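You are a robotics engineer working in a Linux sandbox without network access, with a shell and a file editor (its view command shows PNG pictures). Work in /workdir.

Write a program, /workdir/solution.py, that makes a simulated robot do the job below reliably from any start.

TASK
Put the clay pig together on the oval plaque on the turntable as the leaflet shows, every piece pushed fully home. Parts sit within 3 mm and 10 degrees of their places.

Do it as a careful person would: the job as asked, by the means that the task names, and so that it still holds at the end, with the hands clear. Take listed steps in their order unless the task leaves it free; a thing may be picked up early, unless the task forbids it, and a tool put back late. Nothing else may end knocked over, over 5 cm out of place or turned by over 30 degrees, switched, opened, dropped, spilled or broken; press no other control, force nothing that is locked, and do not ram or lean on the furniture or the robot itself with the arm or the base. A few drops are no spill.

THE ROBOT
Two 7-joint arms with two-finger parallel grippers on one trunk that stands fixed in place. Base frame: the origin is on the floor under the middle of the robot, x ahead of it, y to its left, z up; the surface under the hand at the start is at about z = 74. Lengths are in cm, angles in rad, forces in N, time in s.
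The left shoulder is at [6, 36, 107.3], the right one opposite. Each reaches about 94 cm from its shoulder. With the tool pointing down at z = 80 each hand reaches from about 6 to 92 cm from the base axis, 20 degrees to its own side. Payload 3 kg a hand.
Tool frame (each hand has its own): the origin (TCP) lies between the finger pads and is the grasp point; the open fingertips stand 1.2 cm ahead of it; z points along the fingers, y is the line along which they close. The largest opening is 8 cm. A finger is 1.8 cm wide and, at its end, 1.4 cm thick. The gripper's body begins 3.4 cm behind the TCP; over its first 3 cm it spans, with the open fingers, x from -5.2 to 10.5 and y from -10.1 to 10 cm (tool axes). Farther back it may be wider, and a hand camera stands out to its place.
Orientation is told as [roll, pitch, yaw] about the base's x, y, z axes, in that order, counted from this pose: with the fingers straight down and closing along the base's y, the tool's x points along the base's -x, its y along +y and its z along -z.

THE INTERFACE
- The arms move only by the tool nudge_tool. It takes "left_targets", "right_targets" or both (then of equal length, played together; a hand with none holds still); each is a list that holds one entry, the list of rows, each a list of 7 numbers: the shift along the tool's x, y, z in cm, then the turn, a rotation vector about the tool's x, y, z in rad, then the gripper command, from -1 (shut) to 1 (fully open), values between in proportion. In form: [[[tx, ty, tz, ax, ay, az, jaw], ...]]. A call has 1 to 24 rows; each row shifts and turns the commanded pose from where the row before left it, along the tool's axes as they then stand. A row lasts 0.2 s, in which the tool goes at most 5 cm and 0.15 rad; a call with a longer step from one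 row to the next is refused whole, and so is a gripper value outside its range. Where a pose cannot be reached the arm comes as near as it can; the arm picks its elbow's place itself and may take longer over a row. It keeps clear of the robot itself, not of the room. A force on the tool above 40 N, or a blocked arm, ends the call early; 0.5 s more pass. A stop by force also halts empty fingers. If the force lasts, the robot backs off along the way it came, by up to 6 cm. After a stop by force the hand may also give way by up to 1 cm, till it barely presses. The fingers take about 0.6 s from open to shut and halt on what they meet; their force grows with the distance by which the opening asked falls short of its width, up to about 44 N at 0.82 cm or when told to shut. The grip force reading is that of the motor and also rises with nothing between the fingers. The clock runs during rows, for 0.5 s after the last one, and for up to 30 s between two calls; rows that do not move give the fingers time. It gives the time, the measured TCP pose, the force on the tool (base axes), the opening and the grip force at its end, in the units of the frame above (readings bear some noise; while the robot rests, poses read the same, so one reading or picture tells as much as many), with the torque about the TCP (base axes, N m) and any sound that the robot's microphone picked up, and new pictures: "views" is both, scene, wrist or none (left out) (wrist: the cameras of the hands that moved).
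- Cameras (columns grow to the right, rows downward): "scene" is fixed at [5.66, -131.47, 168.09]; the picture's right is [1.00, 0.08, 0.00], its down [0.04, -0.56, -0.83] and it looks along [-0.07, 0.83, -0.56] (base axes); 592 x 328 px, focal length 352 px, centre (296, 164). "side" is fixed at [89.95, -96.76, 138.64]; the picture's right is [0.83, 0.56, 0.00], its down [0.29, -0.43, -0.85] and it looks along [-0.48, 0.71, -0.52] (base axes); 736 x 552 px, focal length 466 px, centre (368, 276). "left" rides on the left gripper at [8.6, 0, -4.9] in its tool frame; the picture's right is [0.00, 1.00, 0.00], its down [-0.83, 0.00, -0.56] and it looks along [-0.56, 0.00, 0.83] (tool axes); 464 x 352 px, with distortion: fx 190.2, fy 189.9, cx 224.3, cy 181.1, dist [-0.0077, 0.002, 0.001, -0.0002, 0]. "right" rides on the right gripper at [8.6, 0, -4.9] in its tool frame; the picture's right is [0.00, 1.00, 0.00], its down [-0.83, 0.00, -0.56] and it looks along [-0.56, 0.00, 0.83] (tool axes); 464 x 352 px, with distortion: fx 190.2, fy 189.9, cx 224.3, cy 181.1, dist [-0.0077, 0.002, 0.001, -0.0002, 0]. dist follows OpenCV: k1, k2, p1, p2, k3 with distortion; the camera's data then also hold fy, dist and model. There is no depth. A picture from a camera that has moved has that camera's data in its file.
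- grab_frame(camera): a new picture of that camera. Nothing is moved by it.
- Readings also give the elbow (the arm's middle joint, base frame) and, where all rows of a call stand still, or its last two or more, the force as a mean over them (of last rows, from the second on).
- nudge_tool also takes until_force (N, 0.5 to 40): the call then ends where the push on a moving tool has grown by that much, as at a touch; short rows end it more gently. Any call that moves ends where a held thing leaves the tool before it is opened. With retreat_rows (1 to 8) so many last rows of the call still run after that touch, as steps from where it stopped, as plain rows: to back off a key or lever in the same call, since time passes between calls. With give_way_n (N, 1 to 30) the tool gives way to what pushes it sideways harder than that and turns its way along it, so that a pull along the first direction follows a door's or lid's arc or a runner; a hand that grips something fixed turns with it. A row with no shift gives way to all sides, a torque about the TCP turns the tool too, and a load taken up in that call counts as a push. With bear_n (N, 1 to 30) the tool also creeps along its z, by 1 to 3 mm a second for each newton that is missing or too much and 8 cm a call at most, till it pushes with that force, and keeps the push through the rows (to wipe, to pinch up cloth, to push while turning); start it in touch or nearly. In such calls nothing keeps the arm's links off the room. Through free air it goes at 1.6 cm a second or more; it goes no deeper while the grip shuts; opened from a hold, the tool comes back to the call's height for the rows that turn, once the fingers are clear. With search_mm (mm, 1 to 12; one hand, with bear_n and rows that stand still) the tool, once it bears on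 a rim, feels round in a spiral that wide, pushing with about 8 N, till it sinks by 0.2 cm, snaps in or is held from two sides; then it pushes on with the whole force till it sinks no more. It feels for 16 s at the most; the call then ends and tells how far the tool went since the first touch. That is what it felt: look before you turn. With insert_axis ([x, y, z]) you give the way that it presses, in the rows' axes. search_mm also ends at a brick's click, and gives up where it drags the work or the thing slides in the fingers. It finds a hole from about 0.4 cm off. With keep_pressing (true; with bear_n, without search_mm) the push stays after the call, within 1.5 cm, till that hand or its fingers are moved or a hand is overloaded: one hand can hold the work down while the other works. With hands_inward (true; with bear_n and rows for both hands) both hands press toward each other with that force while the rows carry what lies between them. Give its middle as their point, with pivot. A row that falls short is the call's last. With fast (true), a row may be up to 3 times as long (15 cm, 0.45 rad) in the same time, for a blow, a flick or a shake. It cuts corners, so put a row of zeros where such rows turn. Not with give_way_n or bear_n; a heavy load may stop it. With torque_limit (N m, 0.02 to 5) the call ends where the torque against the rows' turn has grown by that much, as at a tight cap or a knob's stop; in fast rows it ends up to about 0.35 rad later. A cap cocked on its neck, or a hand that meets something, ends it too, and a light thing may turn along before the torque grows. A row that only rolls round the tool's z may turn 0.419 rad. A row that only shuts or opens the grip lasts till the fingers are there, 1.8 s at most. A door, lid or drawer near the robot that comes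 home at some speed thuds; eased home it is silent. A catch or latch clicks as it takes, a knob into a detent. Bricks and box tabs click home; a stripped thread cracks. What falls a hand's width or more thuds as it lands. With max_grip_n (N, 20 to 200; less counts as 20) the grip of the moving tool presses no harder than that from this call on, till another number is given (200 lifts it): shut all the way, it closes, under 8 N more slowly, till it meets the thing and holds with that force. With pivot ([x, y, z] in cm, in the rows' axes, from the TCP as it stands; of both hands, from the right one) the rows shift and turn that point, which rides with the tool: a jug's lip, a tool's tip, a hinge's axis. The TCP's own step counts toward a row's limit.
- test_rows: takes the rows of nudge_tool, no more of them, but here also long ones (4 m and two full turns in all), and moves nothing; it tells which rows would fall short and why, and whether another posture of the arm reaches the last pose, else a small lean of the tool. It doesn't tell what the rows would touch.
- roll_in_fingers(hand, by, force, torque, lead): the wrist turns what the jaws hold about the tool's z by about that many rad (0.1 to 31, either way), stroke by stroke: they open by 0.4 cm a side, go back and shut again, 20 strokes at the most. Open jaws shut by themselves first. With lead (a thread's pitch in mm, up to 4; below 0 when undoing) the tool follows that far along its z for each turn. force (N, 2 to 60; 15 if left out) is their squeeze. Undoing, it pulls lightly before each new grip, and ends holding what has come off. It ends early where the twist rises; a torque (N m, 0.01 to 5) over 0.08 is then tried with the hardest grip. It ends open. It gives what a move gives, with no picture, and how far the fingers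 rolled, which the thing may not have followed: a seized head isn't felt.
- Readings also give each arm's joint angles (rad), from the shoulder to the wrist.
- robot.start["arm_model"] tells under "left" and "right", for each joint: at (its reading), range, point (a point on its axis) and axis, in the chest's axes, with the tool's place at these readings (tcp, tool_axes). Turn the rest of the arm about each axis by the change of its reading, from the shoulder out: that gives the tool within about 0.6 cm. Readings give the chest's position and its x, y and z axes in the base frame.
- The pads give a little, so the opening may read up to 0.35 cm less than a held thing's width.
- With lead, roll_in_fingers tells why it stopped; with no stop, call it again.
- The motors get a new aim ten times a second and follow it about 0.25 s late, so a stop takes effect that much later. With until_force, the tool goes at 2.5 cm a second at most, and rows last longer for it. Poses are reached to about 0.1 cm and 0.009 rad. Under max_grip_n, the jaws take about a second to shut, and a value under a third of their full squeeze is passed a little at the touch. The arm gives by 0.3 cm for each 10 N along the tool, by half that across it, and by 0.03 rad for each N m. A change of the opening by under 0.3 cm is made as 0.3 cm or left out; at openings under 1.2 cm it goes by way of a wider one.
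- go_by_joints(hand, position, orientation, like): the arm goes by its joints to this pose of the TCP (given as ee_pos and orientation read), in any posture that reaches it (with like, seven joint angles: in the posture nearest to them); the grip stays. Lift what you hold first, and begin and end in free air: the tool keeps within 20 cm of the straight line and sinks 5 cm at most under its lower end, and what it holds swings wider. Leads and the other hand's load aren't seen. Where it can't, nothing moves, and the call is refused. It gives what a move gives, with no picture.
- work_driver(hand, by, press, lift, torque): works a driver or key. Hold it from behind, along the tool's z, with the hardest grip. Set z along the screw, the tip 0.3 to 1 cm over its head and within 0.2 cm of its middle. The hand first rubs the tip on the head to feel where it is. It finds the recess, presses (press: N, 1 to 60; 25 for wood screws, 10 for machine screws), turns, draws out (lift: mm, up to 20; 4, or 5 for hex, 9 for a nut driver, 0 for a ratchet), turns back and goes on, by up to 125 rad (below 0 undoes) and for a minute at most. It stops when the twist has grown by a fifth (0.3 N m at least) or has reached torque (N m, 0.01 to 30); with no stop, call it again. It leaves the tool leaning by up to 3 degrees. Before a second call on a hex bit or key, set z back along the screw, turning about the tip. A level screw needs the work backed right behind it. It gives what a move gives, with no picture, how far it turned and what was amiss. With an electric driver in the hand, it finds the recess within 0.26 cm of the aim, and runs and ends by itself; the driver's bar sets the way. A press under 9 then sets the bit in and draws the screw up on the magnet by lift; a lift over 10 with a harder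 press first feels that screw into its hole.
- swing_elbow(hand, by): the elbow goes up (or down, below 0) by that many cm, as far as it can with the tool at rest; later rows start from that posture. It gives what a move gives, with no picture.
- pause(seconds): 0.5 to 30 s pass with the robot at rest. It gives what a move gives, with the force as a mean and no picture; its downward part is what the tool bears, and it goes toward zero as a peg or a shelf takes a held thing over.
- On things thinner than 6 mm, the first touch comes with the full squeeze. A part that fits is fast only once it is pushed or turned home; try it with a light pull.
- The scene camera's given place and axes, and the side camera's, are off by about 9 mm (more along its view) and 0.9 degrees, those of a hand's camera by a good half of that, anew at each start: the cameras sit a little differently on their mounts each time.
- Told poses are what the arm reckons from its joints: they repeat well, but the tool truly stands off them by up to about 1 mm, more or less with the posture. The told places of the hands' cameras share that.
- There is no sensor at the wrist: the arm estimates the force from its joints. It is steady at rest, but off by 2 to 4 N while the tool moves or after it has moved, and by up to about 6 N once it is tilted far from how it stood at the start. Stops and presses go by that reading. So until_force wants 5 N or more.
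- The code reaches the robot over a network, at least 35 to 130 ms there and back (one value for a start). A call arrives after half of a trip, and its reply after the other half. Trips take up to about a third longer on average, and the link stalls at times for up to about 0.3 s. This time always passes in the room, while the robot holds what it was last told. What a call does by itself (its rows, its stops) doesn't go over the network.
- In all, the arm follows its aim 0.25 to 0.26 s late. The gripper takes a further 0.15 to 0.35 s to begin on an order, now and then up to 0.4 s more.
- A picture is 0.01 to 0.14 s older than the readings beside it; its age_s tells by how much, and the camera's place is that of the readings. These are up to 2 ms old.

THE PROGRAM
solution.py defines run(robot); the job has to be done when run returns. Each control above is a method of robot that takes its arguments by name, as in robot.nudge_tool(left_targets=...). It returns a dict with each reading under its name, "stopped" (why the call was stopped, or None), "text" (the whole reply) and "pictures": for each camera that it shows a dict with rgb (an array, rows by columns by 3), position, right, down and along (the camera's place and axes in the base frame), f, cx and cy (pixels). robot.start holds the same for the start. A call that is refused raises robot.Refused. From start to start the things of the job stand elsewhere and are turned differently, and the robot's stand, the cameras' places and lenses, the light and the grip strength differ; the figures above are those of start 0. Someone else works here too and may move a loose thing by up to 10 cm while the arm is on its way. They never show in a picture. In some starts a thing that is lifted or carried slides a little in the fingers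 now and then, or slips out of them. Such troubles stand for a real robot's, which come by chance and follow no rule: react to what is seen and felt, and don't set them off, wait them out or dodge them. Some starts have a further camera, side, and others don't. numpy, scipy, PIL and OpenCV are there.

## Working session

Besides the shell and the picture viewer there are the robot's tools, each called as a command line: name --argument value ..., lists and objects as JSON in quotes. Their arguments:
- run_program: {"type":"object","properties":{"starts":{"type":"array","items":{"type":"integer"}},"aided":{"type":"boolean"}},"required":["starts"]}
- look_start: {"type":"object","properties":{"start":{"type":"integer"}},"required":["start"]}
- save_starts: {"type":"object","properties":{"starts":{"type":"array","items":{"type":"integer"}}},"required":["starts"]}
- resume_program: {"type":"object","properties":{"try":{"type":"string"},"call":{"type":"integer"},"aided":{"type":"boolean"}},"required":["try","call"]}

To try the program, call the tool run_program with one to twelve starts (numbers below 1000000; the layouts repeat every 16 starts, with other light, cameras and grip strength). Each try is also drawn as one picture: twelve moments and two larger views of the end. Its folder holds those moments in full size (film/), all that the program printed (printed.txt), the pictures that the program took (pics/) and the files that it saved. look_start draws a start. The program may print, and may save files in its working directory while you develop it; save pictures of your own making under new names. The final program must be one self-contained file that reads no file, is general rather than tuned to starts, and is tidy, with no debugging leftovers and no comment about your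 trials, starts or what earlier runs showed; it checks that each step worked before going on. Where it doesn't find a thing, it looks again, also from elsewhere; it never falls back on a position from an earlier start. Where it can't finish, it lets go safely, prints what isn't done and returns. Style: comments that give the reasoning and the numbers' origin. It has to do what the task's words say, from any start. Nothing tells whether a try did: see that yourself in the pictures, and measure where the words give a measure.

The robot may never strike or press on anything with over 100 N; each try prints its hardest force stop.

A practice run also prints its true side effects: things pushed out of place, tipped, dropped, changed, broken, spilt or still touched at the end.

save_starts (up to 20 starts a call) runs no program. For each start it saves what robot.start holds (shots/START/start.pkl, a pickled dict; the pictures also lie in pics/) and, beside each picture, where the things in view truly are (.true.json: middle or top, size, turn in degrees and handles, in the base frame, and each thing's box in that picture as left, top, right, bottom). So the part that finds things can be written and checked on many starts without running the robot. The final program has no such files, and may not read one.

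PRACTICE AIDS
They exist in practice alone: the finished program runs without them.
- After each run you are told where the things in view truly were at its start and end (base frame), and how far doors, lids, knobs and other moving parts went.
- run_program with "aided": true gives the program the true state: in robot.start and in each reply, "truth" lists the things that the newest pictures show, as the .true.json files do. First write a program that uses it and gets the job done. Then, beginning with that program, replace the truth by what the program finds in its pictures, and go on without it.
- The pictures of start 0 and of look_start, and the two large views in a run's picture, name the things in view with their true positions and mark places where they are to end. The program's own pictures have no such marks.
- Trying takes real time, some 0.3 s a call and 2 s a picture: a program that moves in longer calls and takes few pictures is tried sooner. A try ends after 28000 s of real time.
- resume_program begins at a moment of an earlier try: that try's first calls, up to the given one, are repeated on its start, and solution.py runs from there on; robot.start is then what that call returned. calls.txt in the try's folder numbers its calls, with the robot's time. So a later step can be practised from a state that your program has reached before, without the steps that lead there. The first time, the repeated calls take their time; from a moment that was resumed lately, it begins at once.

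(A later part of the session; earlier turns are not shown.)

```bash
cd /workdir; cat src/a_maths.py src/b_kin.py src/c_solid.py src/d_parts.py
```

```text
import collections
import contextlib
import functools
import itertools
from dataclasses import dataclass, field

import cv2
import numpy as np
from scipy import interpolate, linalg, ndimage, optimize
from scipy.sparse.csgraph import shortest_path
from scipy.spatial import ConvexHull
from scipy.spatial.transform import Rotation

# ----------------------------------------------------------------------------------------------
# Poses: 4 x 4 matrices, cm and rad
# ----------------------------------------------------------------------------------------------
DEG = np.pi / 180
EX, EY, EZ = np.eye(3)
TOOL_DOWN = np.diag([-1.0, 1.0, -1.0])      # the tool's axes at roll = pitch = yaw = 0
HANDS = ("left", "right")


def unit(v):
    v = np.asarray(v, float)
    return v / np.maximum(np.linalg.norm(v, axis=-1, keepdims=True), 1e-12)


def grid(*axes):
    """All combinations of the values on the axes, one to a row."""
    return np.stack(np.meshgrid(*axes, indexing="ij"), -1).reshape(-1, len(axes))


def turn(vector):
    return Rotation.from_rotvec(np.asarray(vector, float)).as_matrix()


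def turn_vector(matrix):
    return Rotation.from_matrix(matrix).as_rotvec()


def about(axis, angles):
    """Rotation matrices about coordinate axis 0, 1 or 2, for an array of angles."""
    angles = np.asarray(angles, float)
    i, j = (axis + 1) % 3, (axis + 2) % 3
    out = np.zeros(angles.shape + (3, 3))
    out[..., axis, axis] = 1
    out[..., i, i] = out[..., j, j] = np.cos(angles)
    out[..., j, i] = np.sin(angles)
    out[..., i, j] = -out[..., j, i]
    return out


def pose(rot=np.eye(3), at=(0, 0, 0)):
    rot, at = np.asarray(rot, float), np.asarray(at, float)
    out = np.zeros(np.broadcast_shapes(rot.shape[:-2], at.shape[:-1]) + (4, 4))
    out[..., :3, :3], out[..., :3, 3], out[..., 3, 3] = rot, at, 1
    return out


def inverse(T):
    rot = np.swapaxes(T[..., :3, :3], -1, -2)
    return pose(rot, -(rot @ T[..., :3, 3:])[..., 0])


def place(T, points):
    """The points (n x 3, or one) as they lie when their frame has the pose T (one, or a stack)."""
    points = np.asarray(points, float)
    if points.ndim == 1:
        return T[..., :3, :3] @ points + T[..., :3, 3]
    return points @ np.swapaxes(T[..., :3, :3], -1, -2) + T[..., None, :3, 3]


def shifted(T, by):
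    out = np.array(T)
    out[..., :3, 3] += by
    return out


def frame_from(z, x_near):
    """Axes with the given z, and x as near as may be to x_near."""
    z = unit(z)
    y = unit(np.cross(z, x_near))
    return np.stack([np.cross(y, z), y, np.broadcast_to(z, y.shape)], -1)


def angle_between(a, b):
    return np.arccos(np.clip(np.sum(unit(a) * unit(b), -1), -1, 1))


def turn_between(A, B):
    return np.arccos(np.clip((np.sum(A[..., :3, :3] * B[..., :3, :3], (-1, -2)) - 1) / 2, -1, 1))


def wrap(angle):
    return (angle + np.pi) % (2 * np.pi) - np.pi


def blend(A, B, shares):
    """Poses on the straight way from A to B."""
    shares = np.asarray(shares, float)[:, None]
    swing = turn_vector(A[:3, :3].T @ B[:3, :3])
    return pose(A[:3, :3] @ turn(shares * swing), A[:3, 3] + shares * (B[:3, 3] - A[:3, 3]))


# ----------------------------------------------------------------------------------------------
# The arms' kinematics. The lengths are those of robot.start["arm_model"] with all joints at zero,
# where the arm stands straight up and its joints turn about z, y, z, y, z, y, z.
# ----------------------------------------------------------------------------------------------
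UPPER_ARM = np.array([8.25, 0, 31.6])       # shoulder to elbow
FOREARM = np.array([-8.25, 0, 38.4])        # elbow to wrist
WRIST_TO_TCP = np.array([-8.8, 0, 20.7])
JOINT_MARGIN = 0.12                         # kept from each joint's end, so that short moves still fit


class Arm:
    def __init__(self, hand, start):
        model = start["arm_model"][hand]
        self.hand = hand
        self.side = 1 if hand == "left" else -1
        self.shoulder = np.add(start["chest position"], model["point"][0])
        self.sign = np.where(np.arange(7) % 2, 1, np.sign(model["axis"][0][2]))
        self.low, self.high = np.array(model["range"]).T

    def links(self, q):
        """The frames of the elbow, the forearm's end, the wrist and the tool, for joint angles q."""
        a = np.asarray(q) * self.sign
        upper = about(2, a[..., 0]) @ about(1, a[..., 1]) @ about(2, a[..., 2])
        lower = upper @ about(1, a[..., 3])
        twisted = lower @ about(2, a[..., 4])
        wrist = twisted @ about(1, a[..., 5])
        elbow_at = self.shoulder + upper @ UPPER_ARM
        wrist_at = elbow_at + lower @ FOREARM
        return (pose(lower, elbow_at), pose(twisted, wrist_at), pose(wrist, wrist_at),
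                pose(wrist @ about(2, a[..., 6]), wrist_at + wrist @ WRIST_TO_TCP))

    def tool(self, q):
        return self.links(q)[3]

    def postures(self, T, samples=110):
        """All joint angles that give the tool the pose T. With the last joint fixed the rest
        follows in closed form, so that joint is stepped through its range."""
        last = np.linspace(self.low[6], self.high[6], samples) * self.sign[6]
        wrist = T[:3, :3] @ about(2, -last)
        reach = T[:3, 3] - wrist @ WRIST_TO_TCP - self.shoulder
        upper, fore = np.linalg.norm(UPPER_ARM), np.linalg.norm(FOREARM)
        cosine = (np.sum(reach ** 2, 1) - upper ** 2 - fore ** 2) / (2 * upper * fore)
        bend = (np.arccos(np.clip(cosine, -1, 1)) + np.arctan2(UPPER_ARM[0], UPPER_ARM[2])
                - np.arctan2(FOREARM[0], FOREARM[2]))
        in_forearm = about(1, -bend) @ UPPER_ARM + FOREARM
        in_wrist = np.einsum("nji,nj->ni", wrist, reach)
        sine = -in_wrist[:, 1] / np.minimum(in_forearm[:, 0], -1e-6)
        keep = np.flatnonzero((np.abs(cosine) < 0.985) & (np.abs(sine) < 1))   # never quite stretched
        twist = np.arcsin(sine[keep])
        twist, keep = np.r_[twist, wrap(np.pi - twist)], np.r_[keep, keep]
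        nod = wrap(np.arctan2(in_forearm[keep, 0] * np.cos(twist), in_forearm[keep, 2])
                   - np.arctan2(in_wrist[keep, 0], in_wrist[keep, 2]))
        r = wrist[keep] @ about(1, -nod) @ about(2, -twist) @ about(1, -bend[keep])
        lean = np.arccos(np.clip(r[:, 2, 2], -1, 1))
        first, third = np.arctan2(r[:, 1, 2], r[:, 0, 2]), np.arctan2(r[:, 2, 1], -r[:, 2, 0])
        rest = np.c_[bend[keep], twist, nod, last[keep]]
        q = np.r_[np.c_[first, lean, third, rest],
                  np.c_[wrap(first + np.pi), -lean, wrap(third + np.pi), rest]] * self.sign
        return q[np.all((q > self.low + JOINT_MARGIN) & (q < self.high - JOINT_MARGIN), 1)]

    def awkwardness(self, q):
        """Small for an elbow that stands up over the line from shoulder to wrist, for an arm that is
        not stretched and for joints far from their ends."""
        room = np.minimum(q - self.low, self.high - q)
        return (0.5 * q[..., 0] ** 2 + 0.8 * q[..., 2] ** 2 + 0.3 * q[..., 4] ** 2
                + 6 * np.sum(np.maximum(0.5 - room, 0) ** 2, -1)
                + 6 * np.maximum(1.15 - q[..., 3], 0) ** 2)

    def follow(self, q, poses):
        """Joint angles along a run of tool poses when each step moves the joints least, as the
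        robot's own straight moves roughly do; None where that leaves the joints' ranges."""
        out = []
        for T in poses:
            for _ in range(8):
                near = self.tool(q + np.r_[np.zeros((1, 7)), 1e-4 * np.eye(7)])
                miss = np.c_[(T[:3, 3] - near[:, :3, 3]) / 30,
                             turn_vector(T[:3, :3] @ np.swapaxes(near[:, :3, :3], 1, 2))]
                if np.linalg.norm(miss[0]) < 1e-3:
                    break
                slope = (miss[0] - miss[1:]).T / 1e-4
                q = q + slope.T @ np.linalg.solve(slope @ slope.T + 1e-4 * np.eye(6), miss[0])
            else:
                return None
            if np.any(q < self.low + 0.03) or np.any(q > self.high - 0.03) or q[3] < 0.7:
                return None
            out.append(q)
        return np.array(out)


# ----------------------------------------------------------------------------------------------
# Shapes: every thing is a few convex solids, each of one colour
# ----------------------------------------------------------------------------------------------
def skin_of(triangles, spacing):
    """Points on the triangles, one to each cell of a grid that fine."""
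    n = int(np.linalg.norm(triangles - np.roll(triangles, 1, 1), axis=2).max() / spacing) + 1
    shares = np.array([(i, j, n - i - j) for i in range(n + 1) for j in range(n + 1 - i)]) / n
    points = np.r_[triangles.reshape(-1, 3), (shares @ triangles).reshape(-1, 3)]
    return points[np.unique(np.round(points / spacing), axis=0, return_index=True)[1]].astype(np.float32)


class Solid:
    def __init__(self, points, colour):
        hull = ConvexHull(points)
        self.points, self.colour = np.asarray(points, float)[hull.vertices], colour
        self.planes = np.unique(hull.equations.round(5), axis=0).astype(np.float32)
        self.middle = (self.points.min(0) + self.points.max(0)) / 2
        self.radius = np.linalg.norm(self.points - self.middle, axis=1).max()
        self.skin = skin_of(hull.points[hull.simplices], 0.3 if self.radius < 6 else 0.6)

    def outside(self, points):
        """Roughly how far the points lie outside it; below zero inside."""
        return (points @ self.planes[:, :3].T + self.planes[:, 3]).max(-1)

    def entry(self, origin, rays):
        """How far along each unit ray from origin the solid begins; infinite where it is missed."""
        out = np.full(len(rays), np.inf)
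        along = rays @ (self.middle - origin)
        hits = np.flatnonzero(np.sum((self.middle - origin) ** 2) - along ** 2 < self.radius ** 2)
        depths = -np.float32(self.planes[:, :3] @ origin + self.planes[:, 3])
        for near in np.array_split(hits, len(hits) * len(depths) // 100000 + 1) if len(hits) else ():
            slope = np.float32(rays[near]) @ self.planes[:, :3].T
            t = depths / np.where(slope == 0, 1e-12, slope)
            first, last = np.where(slope < 0, t, -np.inf).max(1), np.where(slope >= 0, t, np.inf).min(1)
            out[near] = np.where((first < last) & (last > 0), first, np.inf)
        return out


def lathe(profile, stretch=1.0, sides=28, rings=0):
    """Points of a shape turned about z from (height, radius) pairs; stretch scales its y."""
    z, r = np.array(profile, float).T
    if rings:
        steps = np.linspace(0, len(z) - 1, rings)
        z, r = interpolate.CubicSpline(np.arange(len(z)), np.c_[z, r])(steps).T
    a = 2 * np.pi * np.arange(sides) / sides
    return np.stack([np.outer(r, np.cos(a)), stretch * np.outer(r, np.sin(a)),
                     np.outer(z, np.ones(sides))], -1).reshape(-1, 3)


def ball(at, radii):
    a = np.linspace(0.15, np.pi - 0.15, 7)
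    return lathe(np.c_[np.cos(a), np.sin(a)], sides=12) * radii * 1.015 + at


def box(low, high):
    return np.array(list(itertools.product(*zip(low, high))), float)


def cut(points, faces):
    """The points, with those beyond the faces (poses, z outward) drawn in toward the middle."""
    centre = points.mean(0)
    for face in faces:
        over = (points - centre) @ face[:3, 2] / ((face[:3, 3] - centre) @ face[:3, 2])
        points = centre + (points - centre) / np.maximum(over, 1)[:, None]
    return points


def mark(face, radius, stretch=1.0, sides=14):
    """A dark spot on a face: the mouth of a hole or a painted mark."""
    return Solid(place(face, lathe([(0, radius), (0.03, radius)], stretch, sides)), "dark")


def face_at(at, azimuth, elevation):
    """A face of the pig, which looks along -y; azimuth 90 is its +x side (degrees). The face's z
    points outward and its x lies level, or across the pig where it faces sideways or up."""
    a, e = azimuth * DEG, elevation * DEG
    out = np.array([np.sin(a) * np.cos(e), -np.cos(a) * np.cos(e), np.sin(e)])
    return pose(frame_from(out, EX), at)


@dataclass(eq=False)
class Thing:
    kind: str
    solids: list
    T: np.ndarray


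def carry(things, T):
    """Moves the things as one, so that the first has the pose T."""
    move = T @ inverse(things[0].T)
    for thing in things[1:]:
        thing.T = move @ thing.T
    things[0].T = T


# ----------------------------------------------------------------------------------------------
# The kit. Sizes are the parts' outlines as the hand cameras show them; profiles are (height,
# radius). A part's origin is the middle of the face that it sits on, its z points away from that
# face, and the pig looks along -y.
# ----------------------------------------------------------------------------------------------
DOWEL = 1.22                # how far dowels and pegs stand out
DOWEL_RADIUS = 0.275
HOLE_RADIUS = 0.29
PLAQUE_TOP, ROD_TOP, ROD_AT = 1.32, 10.0, 1.2
BODY_TOP, COLLAR_TOP, HEAD_TOP = 5.51, 1.155, 4.68
PEGS = {"trotter": [(2.62, -3.62), (-2.62, -3.62)], "apple": [(5.74, 0)]}
ARM_FACES = [face_at((s * 1.70, -1.58, 3.63), s * 46, 25.5) for s in (1, -1)]
TAIL_FACE = face_at((0, 2.56, 2.0), 180, 26)
EAR_FACES = [face_at((s * 1.945, 0, 3.81), s * 90, 41) for s in (1, -1)]
SNOUT_FACE = face_at((0, -2.37, 2.17), 0, 20)
HAT_FACE = pose(at=(0, 0, HEAD_TOP))
TROTTER_STRETCH = 1.345     # its length over its width
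UNDERSIDE = pose(about(0, np.pi))


def rounded(profile, stretch=1.0, sides=28):
    return lathe(profile, stretch, sides, rings=2 * len(profile) - 1)


def pin(foot, tip):
    """A dowel or peg on the z axis, chamfered at its tip."""
    shoulder = tip - 0.19 * np.sign(tip - foot)
    return lathe([(foot, DOWEL_RADIUS), (shoulder, DOWEL_RADIUS), (tip, DOWEL_RADIUS - 0.125)], sides=16)


def make_shapes():
    dowel = Solid(pin(0, -DOWEL), "wood")
    torso = cut(rounded([(0, 1.88), (0.6, 2.49), (1.4, 2.79), (2.3, 2.81), (3.3, 2.72), (4.4, 2.39),
                         (BODY_TOP, 1.58)], sides=48), ARM_FACES)
    head_faces = EAR_FACES + [SNOUT_FACE, HAT_FACE]
    skull = cut(rounded([(0, 1.53), (0.5, 2.18), (1.2, 2.6), (2.1, 2.75), (3.1, 2.59), (4.0, 2.12),
                         (HEAD_TOP + 0.02, 1.23)], sides=48), head_faces)
    rod = np.r_[box((-0.4, -0.4, PLAQUE_TOP), (0.4, 0.4, ROD_TOP - 0.25)),
                box((-0.17, -0.17, ROD_TOP - 0.1), (0.17, 0.17, ROD_TOP))]
    return {
        "plaque": [Solid(lathe([(0, 7.93), (PLAQUE_TOP - 0.35, 7.98), (PLAQUE_TOP, 7.75)], 0.78, 48), "cream"),
                   Solid(rod + (0, ROD_AT, 0), "wood")]
        + [Solid(pin(0, 1.27) + (*at, PLAQUE_TOP), "wood") for at in PEGS["trotter"] + PEGS["apple"]],
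        "body": [Solid(cut(torso, [TAIL_FACE]), "clay"),
                 Solid(torso[(place(inverse(TAIL_FACE), torso)[:, 1] < -2.7) & (torso[:, 1] > 0)], "clay"),
                 mark(pose(about(2, np.pi / 4), (0, 0, BODY_TOP)), 0.594, sides=4)]
        + [mark(face, HOLE_RADIUS) for face in ARM_FACES + [TAIL_FACE]],
        "head": [Solid(skull, "clay")] + [mark(face, HOLE_RADIUS) for face in head_faces]
        + [Solid(ball((s * 1.147, -2.05, 3.6), 0.235), "dark") for s in (1, -1)],
        "collar": [Solid(rounded([(0, 1.83), (0.58, 2.11), (COLLAR_TOP, 1.86)]), "red"),
                   mark(pose(at=(0, 0, COLLAR_TOP)), 0.63), mark(UNDERSIDE, 0.63)],
        "apple": [Solid(rounded([(0, 0.79), (0.4, 1.11), (1.0, 1.3), (1.6, 1.31), (2.16, 1.14), (2.45, 0.62),
                                 (2.5, 0.05)]), "red"),
                  Solid(ball((0, 0, 2.62), (0.13, 0.13, 0.35)), "dark"), mark(UNDERSIDE, HOLE_RADIUS)],
        "trotter": [Solid(rounded([(0, 0.98), (0.4, 1.18), (0.9, 1.225), (1.4, 1.155), (1.93, 0.87), (2.15, 0.43),
                                   (2.2, 0.03)], TROTTER_STRETCH), "clay"), mark(UNDERSIDE, HOLE_RADIUS)],
        "arm": [Solid(rounded([(0, 0.70), (0.7, 0.83), (1.5, 0.865), (2.1, 0.83), (2.67, 0.70), (2.93, 0.34),
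                               (2.98, 0.03)]), "clay"), dowel],
        "ear": [Solid(rounded([(0, 0.86), (0.4, 1.01), (0.9, 1.07), (1.5, 0.97), (2.1, 0.65), (2.7, 0.16)],
                              0.54), "clay"), dowel],
        "snout": [Solid(rounded([(0, 1.01), (0.73, 1.135), (1.46, 1.02)]), "clay"), dowel]
        + [mark(pose(at=(s * 0.42, 0, 1.46)), 0.2, 1.45) for s in (1, -1)],
        "tail": [Solid(lathe([(0, 0.65), (2.19, 0.667)]), "clay"), dowel],
        "hat": [Solid(rounded([(0, 0.88), (0.5, 0.92), (1.1, 0.86), (1.7, 0.71), (2.4, 0.45)]), "red"), dowel,
                Solid(lathe([(2.4, 0.45), (2.8, 0.2)]), "red"), Solid(ball((0, 0, 2.99), 0.28), "white")],
    }


SHAPES = make_shapes()


@dataclass
class Kind:
    waist: float            # the height at which the part is widest, and so is gripped
    width: float            # across x there
    depth: float            # across y there
    turns: int              # in how many turns about z it looks the same; 0 for a round part
    stroke: float           # how far it slides from the first touch till it is home
    tilts: tuple            # degrees from upright at which it rests on a top; the first is the handiest


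KINDS = {
    "body": Kind(2.9, 5.5, 5.5, 1, ROD_TOP - PLAQUE_TOP, (0,)),
    "apple": Kind(1.35, 2.6, 2.6, 0, 1.27, (0,)),
    "trotter": Kind(1.0, 2.35, 3.2, 1, 1.27, (0, 180)),
    "arm": Kind(1.5, 1.68, 1.68, 0, DOWEL, (90, 0)),
    "collar": Kind(0.6, 4.1, 4.1, 0, ROD_TOP - PLAQUE_TOP - BODY_TOP, (0,)),
    "tail": Kind(1.5, 1.35, 1.35, 0, DOWEL, (90, 0)),
    "head": Kind(2.15, 5.35, 5.35, 1, ROD_TOP - PLAQUE_TOP - BODY_TOP - COLLAR_TOP, (0,)),
    "snout": Kind(0.73, 2.25, 2.25, 2, DOWEL, (90, 0, 180)),
    "ear": Kind(0.95, 2.13, 1.2, 2, DOWEL, (90, 0)),
    "hat": Kind(1.05, 1.8, 1.8, 0, DOWEL, (106, 0)),
}

# The leaflet's order: each part's kind, the part that takes it, and its place on that one.
STEPS = ([("body", "plaque", pose(at=(0, ROD_AT, PLAQUE_TOP)))]
         + [(kind, "plaque", pose(at=(*at, PLAQUE_TOP))) for kind in ("apple", "trotter") for at in PEGS[kind]]
         + [("arm", "body", face) for face in ARM_FACES]
         + [("collar", "plaque", pose(at=(0, ROD_AT, PLAQUE_TOP + BODY_TOP))), ("tail", "body", TAIL_FACE),
            ("head", "plaque", pose(at=(0, ROD_AT, PLAQUE_TOP + BODY_TOP + COLLAR_TOP))),
            ("snout", "head", SNOUT_FACE)]
         + [("ear", "head", face) for face in EAR_FACES] + [("hat", "head", HAT_FACE)])


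def thing_at(kind, T):
    return Thing(kind, SHAPES[kind], T)
```

```bash
cd /workdir; cat src/e_view.py src/f_room.py
```

```text
# ----------------------------------------------------------------------------------------------
# Pictures, and fitting shapes to their edges
# ----------------------------------------------------------------------------------------------
FINEST = 12.0               # px to the cm; finer pixels tell no more, since the shapes are only good to 0.4 mm


def step(x):
    return 0.5 + 0.5 * np.tanh(x)


class View:
    """A hand camera's picture. Colours are told by ratios, which shade leaves alone: warmth,
    log(R / B), is 0.6 on the wood and 0.1 on the clay; redness is 0 on both and 0.27 on red parts."""

    def __init__(self, picture, hand, T, balance=(1, 1, 1)):
        self.hand, self.T = hand, T
        self.focal = np.array([picture["f"], picture.get("fy", picture["f"])])
        self.centre = np.array([picture["cx"], picture["cy"]])
        self.dist = np.array(picture.get("dist", np.zeros(5)), float)
        self.rgb = picture["rgb"] * np.array(balance, np.float32)
        self.size = np.array(self.rgb.shape[1::-1])
        self.screens = []           # the fingers: things that hide others in this picture only

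    def project(self, points, T=None):
        """Pixels of points given in the base frame, or in a frame with the pose T."""
        p = place(inverse(self.T) if T is None else inverse(self.T) @ T, points)
        return self.pixels(p)

    def pixels(self, p):
        depth = np.maximum(p[..., 2], 0.5)
        x, y = p[..., 0] / depth, p[..., 1] / depth
        k1, k2, p1, p2, k3 = self.dist
        r = np.minimum(x * x + y * y, 4)
        grow = 1 + r * (k1 + r * (k2 + r * k3))
        return np.stack([x * grow + 2 * p1 * x * y + p2 * (r + 2 * x * x),
                         y * grow + p1 * (r + 2 * y * y) + 2 * p2 * x * y], -1) * self.focal + self.centre

    def rays(self, pixels):
        flat = (pixels - self.centre) / self.focal
        for _ in range(2):
            flat = flat + (pixels - self.pixels(np.c_[flat, np.ones(len(flat))])) / self.focal
        return unit(np.c_[flat, np.ones(len(flat))] @ self.T[:3, :3].T)

    def holds(self, pixels, border=2):
        return np.all((pixels > border) & (pixels < self.size - 1 - border), -1)

    def coarse_rays(self):
        return self.rays(grid(*[np.arange(1.5, n, 4) for n in self.size[::-1]])[:, ::-1])

    def spread(self, values):
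        """A value to each of the coarse rays, as a picture."""
        return cv2.resize(values.reshape(-1, len(np.arange(1.5, self.size[0], 4))).astype(np.float32), tuple(self.size))

    def covered(self, things):
        """A mask of the pixels that the things and the fingers fill, with a margin."""
        hit = first_hits(self.screens + list(things), self.T[:3, 3], self.coarse_rays())[0]
        return cv2.dilate(self.spread(np.isfinite(hit)), np.ones((5, 5))) > 0.3

    def scale(self, point):
        """Pixels to the cm at that point."""
        return self.focal[0] / np.linalg.norm(point - self.T[:3, 3], axis=-1)

    def sample(self, pixels, image=None):
        flat = pixels.reshape(-1, 2).astype(np.float32)
        image = self.rgb if image is None else image
        if not len(flat):
            return np.zeros(pixels.shape[:-1] + image.shape[2:])
        out = [cv2.remap(image, flat[None, i:i + 30000], None, cv2.INTER_LINEAR,
                         borderMode=cv2.BORDER_REPLICATE)[0] for i in range(0, len(flat), 30000)]
        return np.concatenate(out).reshape(pixels.shape[:-1] + image.shape[2:])


def tones(rgb):
    """Lightness, warmth and redness. The 6 keeps the grain of dark pixels out of the ratios."""
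    r, g, b = np.moveaxis(np.log(rgb + 6), -1, 0)
    return (r + g + b) / 3, r - b, (r - g) - 0.62 * (g - b)


def looks_like(colour, light, warmth, redness):
    if colour in ("clay", "white", "cream", "paper"):
        return step((0.38 - warmth) / 0.07) * step((0.14 - redness) / 0.05)
    if colour == "red":
        return step((redness - 0.13) / 0.05)
    if colour == "wood":
        return step((warmth - 0.27) / 0.08) * step((0.15 - redness) / 0.05)
    return np.ones_like(light)


def first_hits(things, origin, rays, but=None):
    """For each ray the distance to the first solid that it meets, and that solid's colour."""
    distance, colour = np.full(len(rays), np.inf), np.full(len(rays), "", "U5")
    for thing in things:
        own, own_rays = place(inverse(thing.T), origin), rays @ thing.T[:3, :3]
        for solid in thing.solids:
            if but is None or thing is not but[0] or solid is not but[1]:
                t = solid.entry(own, own_rays)
                colour[t < distance] = solid.colour
                distance = np.minimum(distance, t)
    return distance, colour


def unhidden(camera, points, things):
    rays = points - camera[:3, 3]
    return first_hits(things, camera[:3, 3], unit(rays))[0] > np.linalg.norm(rays, axis=1) - 0.2


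def outline(view, thing, others, spacing=2.0):
    """The thing's edges as they should show: points in its own frame, the outward direction in the
    picture, and the colour inside. Hidden edges are left out, and those against the same colour."""
    points, normals, colours = [np.zeros((0, 3))], [np.zeros((0, 2))], []
    eye = view.T[:3, 3]
    around = [thing] + view.screens + list(others)
    for solid in thing.solids:
        seen = place(inverse(view.T) @ thing.T, solid.points)
        uv = view.pixels(seen)
        if solid.colour == "vague" or seen[:, 2].min() < 1 or np.any(uv.max(0) < 0) or np.any(uv.min(0) > view.size):
            continue
        ring = cv2.convexHull(uv.astype(np.float32), returnPoints=False).ravel()
        ring = np.r_[ring, ring[0]]
        length = np.r_[0, np.cumsum(np.linalg.norm(np.diff(uv[ring], axis=0), axis=1))]
        if length[-1] < 5:
            continue
        count = int(np.clip(length[-1] / spacing, 8, 110))
        s = (np.arange(count) + 0.5) * length[-1] / count
        ahead, behind = (np.c_[[np.interp((s + d) % length[-1], length, c) for c in uv[ring].T]].T
                         for d in (0.7, -0.7))
        normal = unit((ahead - behind) @ [[0, -1], [1, 0]])
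        own = np.c_[[np.interp(s, length, c) for c in solid.points[ring].T]].T
        world, pixels = place(thing.T, own), view.project(own, thing.T)
        keep = view.holds(pixels, 3)
        if not keep.any():
            continue
        own, normal, world, pixels = own[keep], normal[keep], world[keep], pixels[keep]
        far = np.linalg.norm(world - eye, axis=1)
        distance, colour = first_hits(around, eye, view.rays(np.r_[pixels, pixels + 1.5 * normal]), (thing, solid))
        (on, beside), behind = distance.reshape(2, -1), colour[len(own):]
        keep = (on > far - 0.04) & (beside > far - 0.6) & (behind != solid.colour)
        points.append(own[keep])
        normals.append(normal[keep])
        colours += [solid.colour] * keep.sum()
    return np.concatenate(points), np.concatenate(normals), np.array(colours, "U5")


def find_edges(view, pixels, normals, colours, reach):
    """For each expected edge point: how many pixels outward the edge really is, and a weight."""
    offsets = np.arange(-np.ceil(reach) - 2, np.ceil(reach) + 2.1, 0.5)
    line = pixels[:, None] + offsets[:, None] * normals[:, None]
    beside = 0.7 * normals[:, None] @ [[0, -1], [1, 0]]
    rgb = (view.sample(line - beside) + view.sample(line + beside)) / 2
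    tone = np.stack(tones(rgb), -1)
    inner, change = tone[:, 1:-7], tone[:, 6:-2] - tone[:, 2:-6]
    strength = np.linalg.norm(change * [0.8, 1.6, 3.0], axis=-1)
    for colour in set(colours):
        rows = colours == colour
        if colour == "dark":
            strength[rows] = np.maximum(change[rows, :, 0], 0)
        else:
            strength[rows] *= looks_like(colour, *np.moveaxis(inner[rows], -1, 0))
    best = np.argmax(strength * np.exp(-0.5 * (offsets[4:-4] / reach) ** 2), 1)
    rows = np.arange(len(pixels))
    # The edge lies where the colour is halfway between those 2 px to either side.
    window = rgb[rows[:, None], best[:, None] + np.arange(9)]
    span = window[:, :2].mean(1) - window[:, -2:].mean(1)
    share = np.einsum("nsc,nc->ns", window - window[:, -2:].mean(1)[:, None], span)
    share /= np.maximum(np.sum(span ** 2, 1), 1)[:, None]
    fine = np.clip(0.5 * share[:, 1:-1].sum(1) - 1.75, -1, 1)
    return offsets[4:-4][best] + fine, step((strength[rows, best] - 0.16) / 0.06)


def match_edges(view, thing, others, reach):
    """The thing's outline points, their outward directions, where the edges are and their weights."""
    points, normals, colours = outline(view, thing, others)
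    if not len(points):
        return points, normals, normals, np.zeros(0)
    pixels = view.project(points, thing.T)
    offsets, weights = find_edges(view, pixels, normals, colours, reach)
    return points, normals, pixels + offsets[:, None] * normals, weights


def belief(shift, swing, axes=np.eye(3)):
    """The weight of a first guess, from its spread along (cm) and about (rad) three axes."""
    both = np.kron(np.eye(2), axes)
    return both @ np.diag(1 / np.r_[np.broadcast_to(shift, 3), np.broadcast_to(swing, 3)] ** 2) @ both.T


def middle(thing):
    return place(thing.T, thing.solids[0].middle)


def fit(things, views, others, beliefs, reaches=(4, 2.5, 1.5), mount_belief=None, riders=()):
    """Moves the things till their outlines lie on the pictures' edges, looking as many pixels to
    either side as each of reaches says. Riders move with the first thing. With mount_belief the
    cameras' seats on their hands are corrected too. Returns, for each thing, how many outline
    points found their edge, of how many."""
    mounts = HANDS * (mount_belief is not None)
    weight = linalg.block_diag(*beliefs, *[mount_belief] * len(mounts))
    moved = np.zeros(len(weight))
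    members = list(enumerate(things)) + [(0, rider) for rider in riders]
    around = [thing for _, thing in members] + list(others)
    for reach in reaches:
        matches = [(i, thing, view, *match_edges(view, thing, [t for t in around if t is not thing], reach))
                   for i, thing in members for view in views]
        for _ in range(4):
            normal, pull, tally = weight.copy(), -weight @ moved, np.zeros((len(things), 2))
            pivots = [middle(thing) for thing in things]
            for i, thing, view, points, normals, edges, trust in matches:
                world = place(thing.T, points)
                p = place(inverse(view.T), world)
                miss = np.sum((edges - view.pixels(p)) * normals, 1)
                slope = normals * view.focal / p[:, 2:]
                slope = np.c_[slope, -np.sum(slope * p[:, :2], 1) / p[:, 2]]
                in_base = slope @ view.T[:3, :3].T
                rows = np.zeros((len(p), len(weight) // 6, 6))
                rows[:, i] = np.c_[in_base, np.cross(world - pivots[i], in_base)]
                if mounts:
                    rows[:, len(things) + mounts.index(view.hand)] = -np.c_[slope, np.cross(p, slope)]
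                rows = rows.reshape(len(p), len(weight))
                # Wrong edges are many pixels off and right ones a fraction of one.
                scale = view.scale(pivots[i])
                w = trust / (1 + (miss / (0.4 * reach)) ** 2) / (1 + (scale / FINEST) ** 3)
                # The shapes' 0.4 mm, and 0.3 px for blur and shade, may make a whole outline too large or too small.
                swell = rows.T @ w / (w.sum() + 1 / (0.3 ** 2 + (0.04 * scale) ** 2))
                normal += rows.T @ (w[:, None] * (rows - swell))
                pull += rows.T @ (w * miss) - swell * (w @ miss)
                tally[i] += np.sum(trust * np.exp(-0.5 * (miss / 0.8) ** 2)), len(miss)
            change = np.linalg.solve(normal, pull).reshape(-1, 6)
            moved += change.ravel()
            for i, thing in members:
                thing.T = pose(turn(change[i, 3:]), pivots[i] + change[i, :3]) @ shifted(thing.T, -pivots[i])
            for view in views if mounts else ():
                d = change[len(things) + mounts.index(view.hand)]
                view.T = view.T @ pose(turn(d[3:]), d[:3])
    return tally


def refit(thing, views, others, weight, moves=(), good=0.7, riders=()):
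    """Fits the thing from where it is thought to be, and, unless that share of its outline then lies
    on edges, also after each of the moves (shift and turn about its middle). Returns the best share,
    which a short outline cannot make large, and the number of outline points."""
    start, pivot, results = thing.T, middle(thing), []
    for move in np.r_[np.zeros((1, 6)), np.reshape(moves, (-1, 6))]:
        carry([thing, *riders], pose(turn(move[3:]), pivot + move[:3]) @ shifted(start, -pivot))
        found, count = fit([thing], views, others, [weight], (5, 2.5, 1.5), riders=riders)[0]
        results.append((found / (count + 10) - 0.04 * move.any(), count, thing.T))
        if results[0][0] > good:
            break
    share, count, best = max(results, key=lambda result: result[0])
    carry([thing, *riders], best)
    return share, count


def colour_votes(thing, views, others, table):
    """A test that needs no edges. Of the pixels well inside the thing in which something of another
    colour would show without it (a hole, a peg, the table), how many show it and how many do not."""
    solid, votes = thing.solids[0], np.zeros(2)
    core = Thing("", [Solid(solid.middle + (solid.points - solid.middle) * 0.75, solid.colour)], thing.T)
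    for view in views:
        rim, eye = view.project(core.solids[0].points, thing.T), view.T[:3, 3]
        stride = max(1.0, view.scale(middle(thing)) / FINEST)
        pixels = grid(*[np.arange(max(a, 3), min(b, size - 4), stride) for a, b, size in zip(rim.min(0), rim.max(0), view.size)])
        if not len(pixels):
            continue
        rays = view.rays(pixels)
        far, behind = first_hits(view.screens + list(others), eye, rays)
        inside = (first_hits([core], eye, rays)[0] < far) & (first_hits([thing], eye, rays)[1] == solid.colour)
        behind[(behind == "") & table(eye, rays)] = "wood"
        pale = np.isin(behind, ("clay", "cream", "white"))
        telling = inside & (np.isin(behind, ("wood", "dark", "red")) if solid.colour == "clay" else pale)
        if telling.any():
            light, *tint = tones(view.sample(pixels))
            like = looks_like(solid.colour, light, *tint)
            like *= np.where(behind == "dark", step((light - np.median(light[inside]) + 0.4) / 0.1), 1)
            votes += like[telling].sum(), (1 - like[telling]).sum()
    return votes


# ----------------------------------------------------------------------------------------------
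# What the arms have to keep clear of
# ----------------------------------------------------------------------------------------------
TABLE_Z, BOARD_Z, BLOCK_Z, PLATE_Z = 74.0, 74.9, 76.7, 80.9
BOARD_HALF = np.array([16.0, 45.0])         # the ware board, with the turntable in its middle
PLATE_RADIUS, PLATE_THICKNESS, FOOT_RADIUS = 14.0, 1.2, 9.0
BLOCK_HALF = 8.5
BLOCK_HOLES = [(x, y) for x in (-6, 6) for y in (-6, 0, 6)] + [(0, 0)]
WALL_Y = 61.0                               # from the turntable's middle
LEAFLET_SIZE, LEAFLET_SLOPE = (42.0, 29.7), 60 * DEG    # an A3 sheet
TABLE_FRONT, TABLE_BACK, TABLE_END = -20.5, 36.0, -55.0     # the part of it that is in reach

# The origins lie in the middles of the plate's and the block's tops and of the leaflet's lower edge.
# Solids of the colour "vague" only hide things: the turntable's foot and the leaflet's stand.
SHAPES["turntable"] = [Solid(lathe([(-PLATE_THICKNESS, PLATE_RADIUS), (0, PLATE_RADIUS)], sides=72), "white"),
                       Solid(lathe([(BOARD_Z - PLATE_Z, FOOT_RADIUS), (-PLATE_THICKNESS, FOOT_RADIUS)]), "vague")]
SHAPES["block"] = ([Solid(box((-BLOCK_HALF, -BLOCK_HALF, BOARD_Z - BLOCK_Z), (BLOCK_HALF, BLOCK_HALF, 0)), "wood")]
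                   + [mark(pose(at=(x, y, 0)), HOLE_RADIUS) for x, y in BLOCK_HOLES])
SHAPES["leaflet"] = [Solid(box((0, y, low), (0.1, y + LEAFLET_SIZE[0] / 3, high)), "paper")
                     for y in LEAFLET_SIZE[0] * (np.arange(3) / 3 - 0.5)
                     for low, high in ((0, 10), (10, LEAFLET_SIZE[1]))]
SHAPES["leaflet"].append(Solid([(x, y * LEAFLET_SIZE[0], z) for y in (-0.5, 0.5)
                                for x, z in ((0.2, 0), (0.2, LEAFLET_SIZE[1]), (19, 11))], "vague"))

# Boxes (low and high corner) in the tool's frame; those of the palm have 3 mm to spare. A finger's
# y counts from its pad, and it thickens from 1.4 cm at the tip to 2.6 cm at the root.
FINGER = np.array([[(-0.9, 0, 0.2), (0.9, 1.6, 1.2)], [(-0.95, 0, -1.4), (0.95, 2.1, 0.2)],
                   [(-1.1, 0, -3.4), (1.1, 2.7, -1.4)]], np.float32)
PALM = np.array([[(-2.4, -10.6, -5.5), (2.4, 10.6, -3.15)], [(-3.0, -10.6, -8), (3.0, 10.6, -5.5)],
                 [(-3.5, -10.6, -12.6), (3.5, 10.6, -8)], [(-5.5, -2.2, -9.8), (-2, 2.2, -4.2)],
                 [(6.9, -2.2, -8.9), (11.5, 2.2, -4.7)], [(3, -1.2, -10.6), (7.5, 1.2, -6.8)]], np.float32)
# Balls (x, y, z, radius) round the right arm, in the four frames of Arm.links. The left is its mirror image.
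ARM_BALLS = [np.array(balls, float) for balls in (
    [(0, 5.5, 0, 6.3), (0, -5.5, 0, 6.3), (-6, 0, 5, 6.5), (-8.25, 0, 11, 6.2), (-8.25, 0, 17, 6)],
    [(0, 5, -17, 5), (0, 8, -11, 4), (0, 9, -6, 4), (0, 8.2, 0, 5.5), (0, 2, 0, 5.6)],
    [(-8.8, 0, -3.5, 5.2), (-8.8, 0, 2, 5.2), (-4, 0, 0, 5.8)],
    [(0, 0, -14, 4.6), (0, -6, -13, 3.0), (0, 6, -13, 3.0)])]
BALL_RADII = np.concatenate(ARM_BALLS)[:, 3] + 1.0
SHOULDER_RADIUS = 13.0                      # of the columns that carry the arms, at their widest
MAST_X, MAST_RADIUS = -17.0, 5.0            # the post between them
SHAPES["finger"] = [Solid(box(low - 0.1, high + 0.1), "vague") for low, high in FINGER]
SHAPES["gripper"] = [Solid(box(low, high), "vague") for low, high in PALM]
SHAPES["palm"] = SHAPES["gripper"][:1]      # all that its own camera can see of it


def gripper_at(tool, gap, body="gripper"):
    return [thing_at(body, tool)] + [thing_at("finger", tool @ pose(about(2, a)) @ pose(at=gap / 2 * EY))
                                     for a in (0, np.pi)]


def box_skin(boxes, spacing):
    points = []
    for low, high in boxes:
        axes = [np.linspace(a, b, int((b - a) / spacing) + 2) for a, b in zip(low, high)]
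        grid = np.stack(np.meshgrid(*axes), -1).reshape(-1, 3)
        points.append(grid[np.any(np.isclose(grid, low) | np.isclose(grid, high), 1)])
    return np.concatenate(points).astype(np.float32)


FINGER_SKIN, PALM_SKIN = box_skin(FINGER, 1.0), box_skin(PALM, 2.2)


def gripper_skin(gap):
    finger = FINGER_SKIN + np.float32([0, gap / 2, 0])
    return np.r_[finger, finger * np.float32([1, -1, 1]), PALM_SKIN]


def outside_box(x, y, z, low, high):
    """How far points lie outside a box, along the axis on which they are farthest out."""
    return np.maximum(np.maximum(np.maximum(low[0] - x, x - high[0]), np.maximum(low[1] - y, y - high[1])),
                      np.maximum(low[2] - z, z - high[2]))


def outside_gripper(points, gap, fingers=True):
    """The same for the whole gripper, of points in the tool's frame."""
    x, y, z = points[..., 0], np.abs(points[..., 1]), points[..., 2]
    boxes = list(PALM) + list(FINGER + np.float32([0, gap / 2, 0])) * fingers
    return np.minimum.reduce([outside_box(x, y, z, *corners) for corners in boxes])


def arm_balls(arm, q):
    return np.concatenate([place(frame, balls[:, :3] * (1, arm.sign[0], 1))
                           for frame, balls in zip(arm.links(q), ARM_BALLS)], -2)


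def skin(thing):
    """Points on the thing, in its own frame."""
    return np.concatenate([solid.skin for solid in thing.solids if solid.colour != "dark"])


def clearance_to(thing, tools, gap, fingers=True, enough=2.0):
    """For each tool pose how far the gripper stays from the thing, up to enough."""
    points, out = skin(thing), np.full(len(tools), enough)
    centre = (points.min(0) + points.max(0)) / 2
    local = (inverse(tools) @ thing.T).astype(np.float32)
    rough = outside_gripper(place(local, centre), gap, fingers) - np.linalg.norm(points - centre, axis=1).max()
    near = np.flatnonzero(rough < enough)
    for some in np.array_split(near, len(near) * len(points) // 100000 + 1) if len(near) else ():
        out[some] = np.minimum(outside_gripper(place(local[some], points), gap, fingers).min(1), enough)
    return out


class Room:
    """The furniture and the kit."""

    def __init__(self, turntable, block, leaflet, plaque):
        self.turntable, self.block, self.leaflet, self.plaque = turntable, block, leaflet, plaque
        self.centre = turntable.T[:2, 3].copy()     # of the board: where the turntable stood at first
        self.built, self.loose = [], []

    def slide_turntable(self, by):
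        carry([self.turntable, self.plaque] + self.built, shifted(self.turntable.T, by))

    def way_back(self):
        """From where the turntable is to where it stood at first."""
        return np.r_[self.centre - self.turntable.T[:2, 3], 0]

    def beyond_plate(self, points):
        """How far the points lie outside the plate's rim, seen from above."""
        x, y = np.float32(self.turntable.T[:2, 3])
        return np.hypot(points[..., 0] - x, points[..., 1] - y) - PLATE_RADIUS

    def furniture(self):
        return [self.turntable, self.block, self.leaflet]

    def things(self):
        return [self.plaque] + self.built + self.loose

    def floor(self, points, inset=0.0):
        """The height of the top that lies under the points, of which each counts that much smaller."""
        flat = points[..., :2] - self.centre
        on_block = np.abs(place(inverse(self.block.T), points)[..., :2]).max(-1) < BLOCK_HALF - inset
        return np.where(on_block, BLOCK_Z, np.where(np.all(np.abs(flat) < BOARD_HALF - inset, -1), BOARD_Z, TABLE_Z))

    def inside_table(self, points):
        """How far the points lie within the table's outline, seen from above."""
        x, y = np.moveaxis(points[..., :2] - self.centre, -1, 0)
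        return np.minimum.reduce([x - TABLE_FRONT, TABLE_BACK - x, y - TABLE_END, WALL_Y - y])

    def on_table(self, points):
        return self.inside_table(points) > 0

    def meets_table(self, eye, rays):
        return self.on_table(eye + rays * (TABLE_Z - eye[2]) / np.minimum(rays[:, 2:], -1e-3))

    def distance(self, points):
        """How far the points are from the furniture."""
        x, y, z = np.moveaxis(points, -1, 0)
        beyond = self.beyond_plate(points)
        half = LEAFLET_SIZE[0] / 2 + 0.5        # the leaflet and its stand, with 0.5 cm to spare
        boxes = [(np.eye(4), np.r_[self.centre - BOARD_HALF, 0], np.r_[self.centre + BOARD_HALF, BOARD_Z]),
                 (self.block.T, (-BLOCK_HALF, -BLOCK_HALF, -9), (BLOCK_HALF, BLOCK_HALF, 0)),
                 (self.leaflet.T, (-0.5, -half, -1), (25, half, LEAFLET_SIZE[1] + 0.5))]
        return np.minimum.reduce(
            [z - TABLE_Z, np.float32(self.centre[1] + WALL_Y) - y,
             np.maximum(beyond - 0.2, np.abs(z - PLATE_Z + PLATE_THICKNESS / 2) - PLATE_THICKNESS / 2),
             np.maximum(beyond + PLATE_RADIUS - FOOT_RADIUS, z - PLATE_Z)]
            + [outside_box(*np.moveaxis(place(inverse(T).astype(np.float32), points), -1, 0),
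                           np.float32(low), np.float32(high)) for T, low, high in boxes])

    def clearance(self, tools, gap, but=(), floor=-np.inf):
        """For each tool pose how far the gripper stays from everything; poses that fall under floor
        are not looked at further."""
        points, out = gripper_skin(gap), np.zeros(len(tools))
        for i in range(0, len(tools), 200):
            out[i:i + 200] = self.distance(place(tools[i:i + 200].astype(np.float32), points)).min(1)
        for thing in self.things():
            alive = out > floor
            if thing not in but and alive.any():
                out[alive] = np.minimum(out[alive], clearance_to(thing, tools[alive], gap))
        return out

    def ball_clearance(self, centres, radii):
        """The same for sets of balls, of which the last axis but one runs through a set."""
        out = self.distance(centres)
        bounds = [place(thing.T, solid.points) for thing in self.things() for solid in thing.solids
                  if solid.colour != "dark"]
        if bounds:
            low, high = np.array([(p.min(0), p.max(0)) for p in bounds]).swapaxes(0, 1)
            beyond = np.maximum(np.maximum(low - centres[..., None, :], centres[..., None, :] - high), 0)
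            out = np.minimum(out, np.linalg.norm(beyond, axis=-1).min(-1))
        return (out - radii).min(-1)
```

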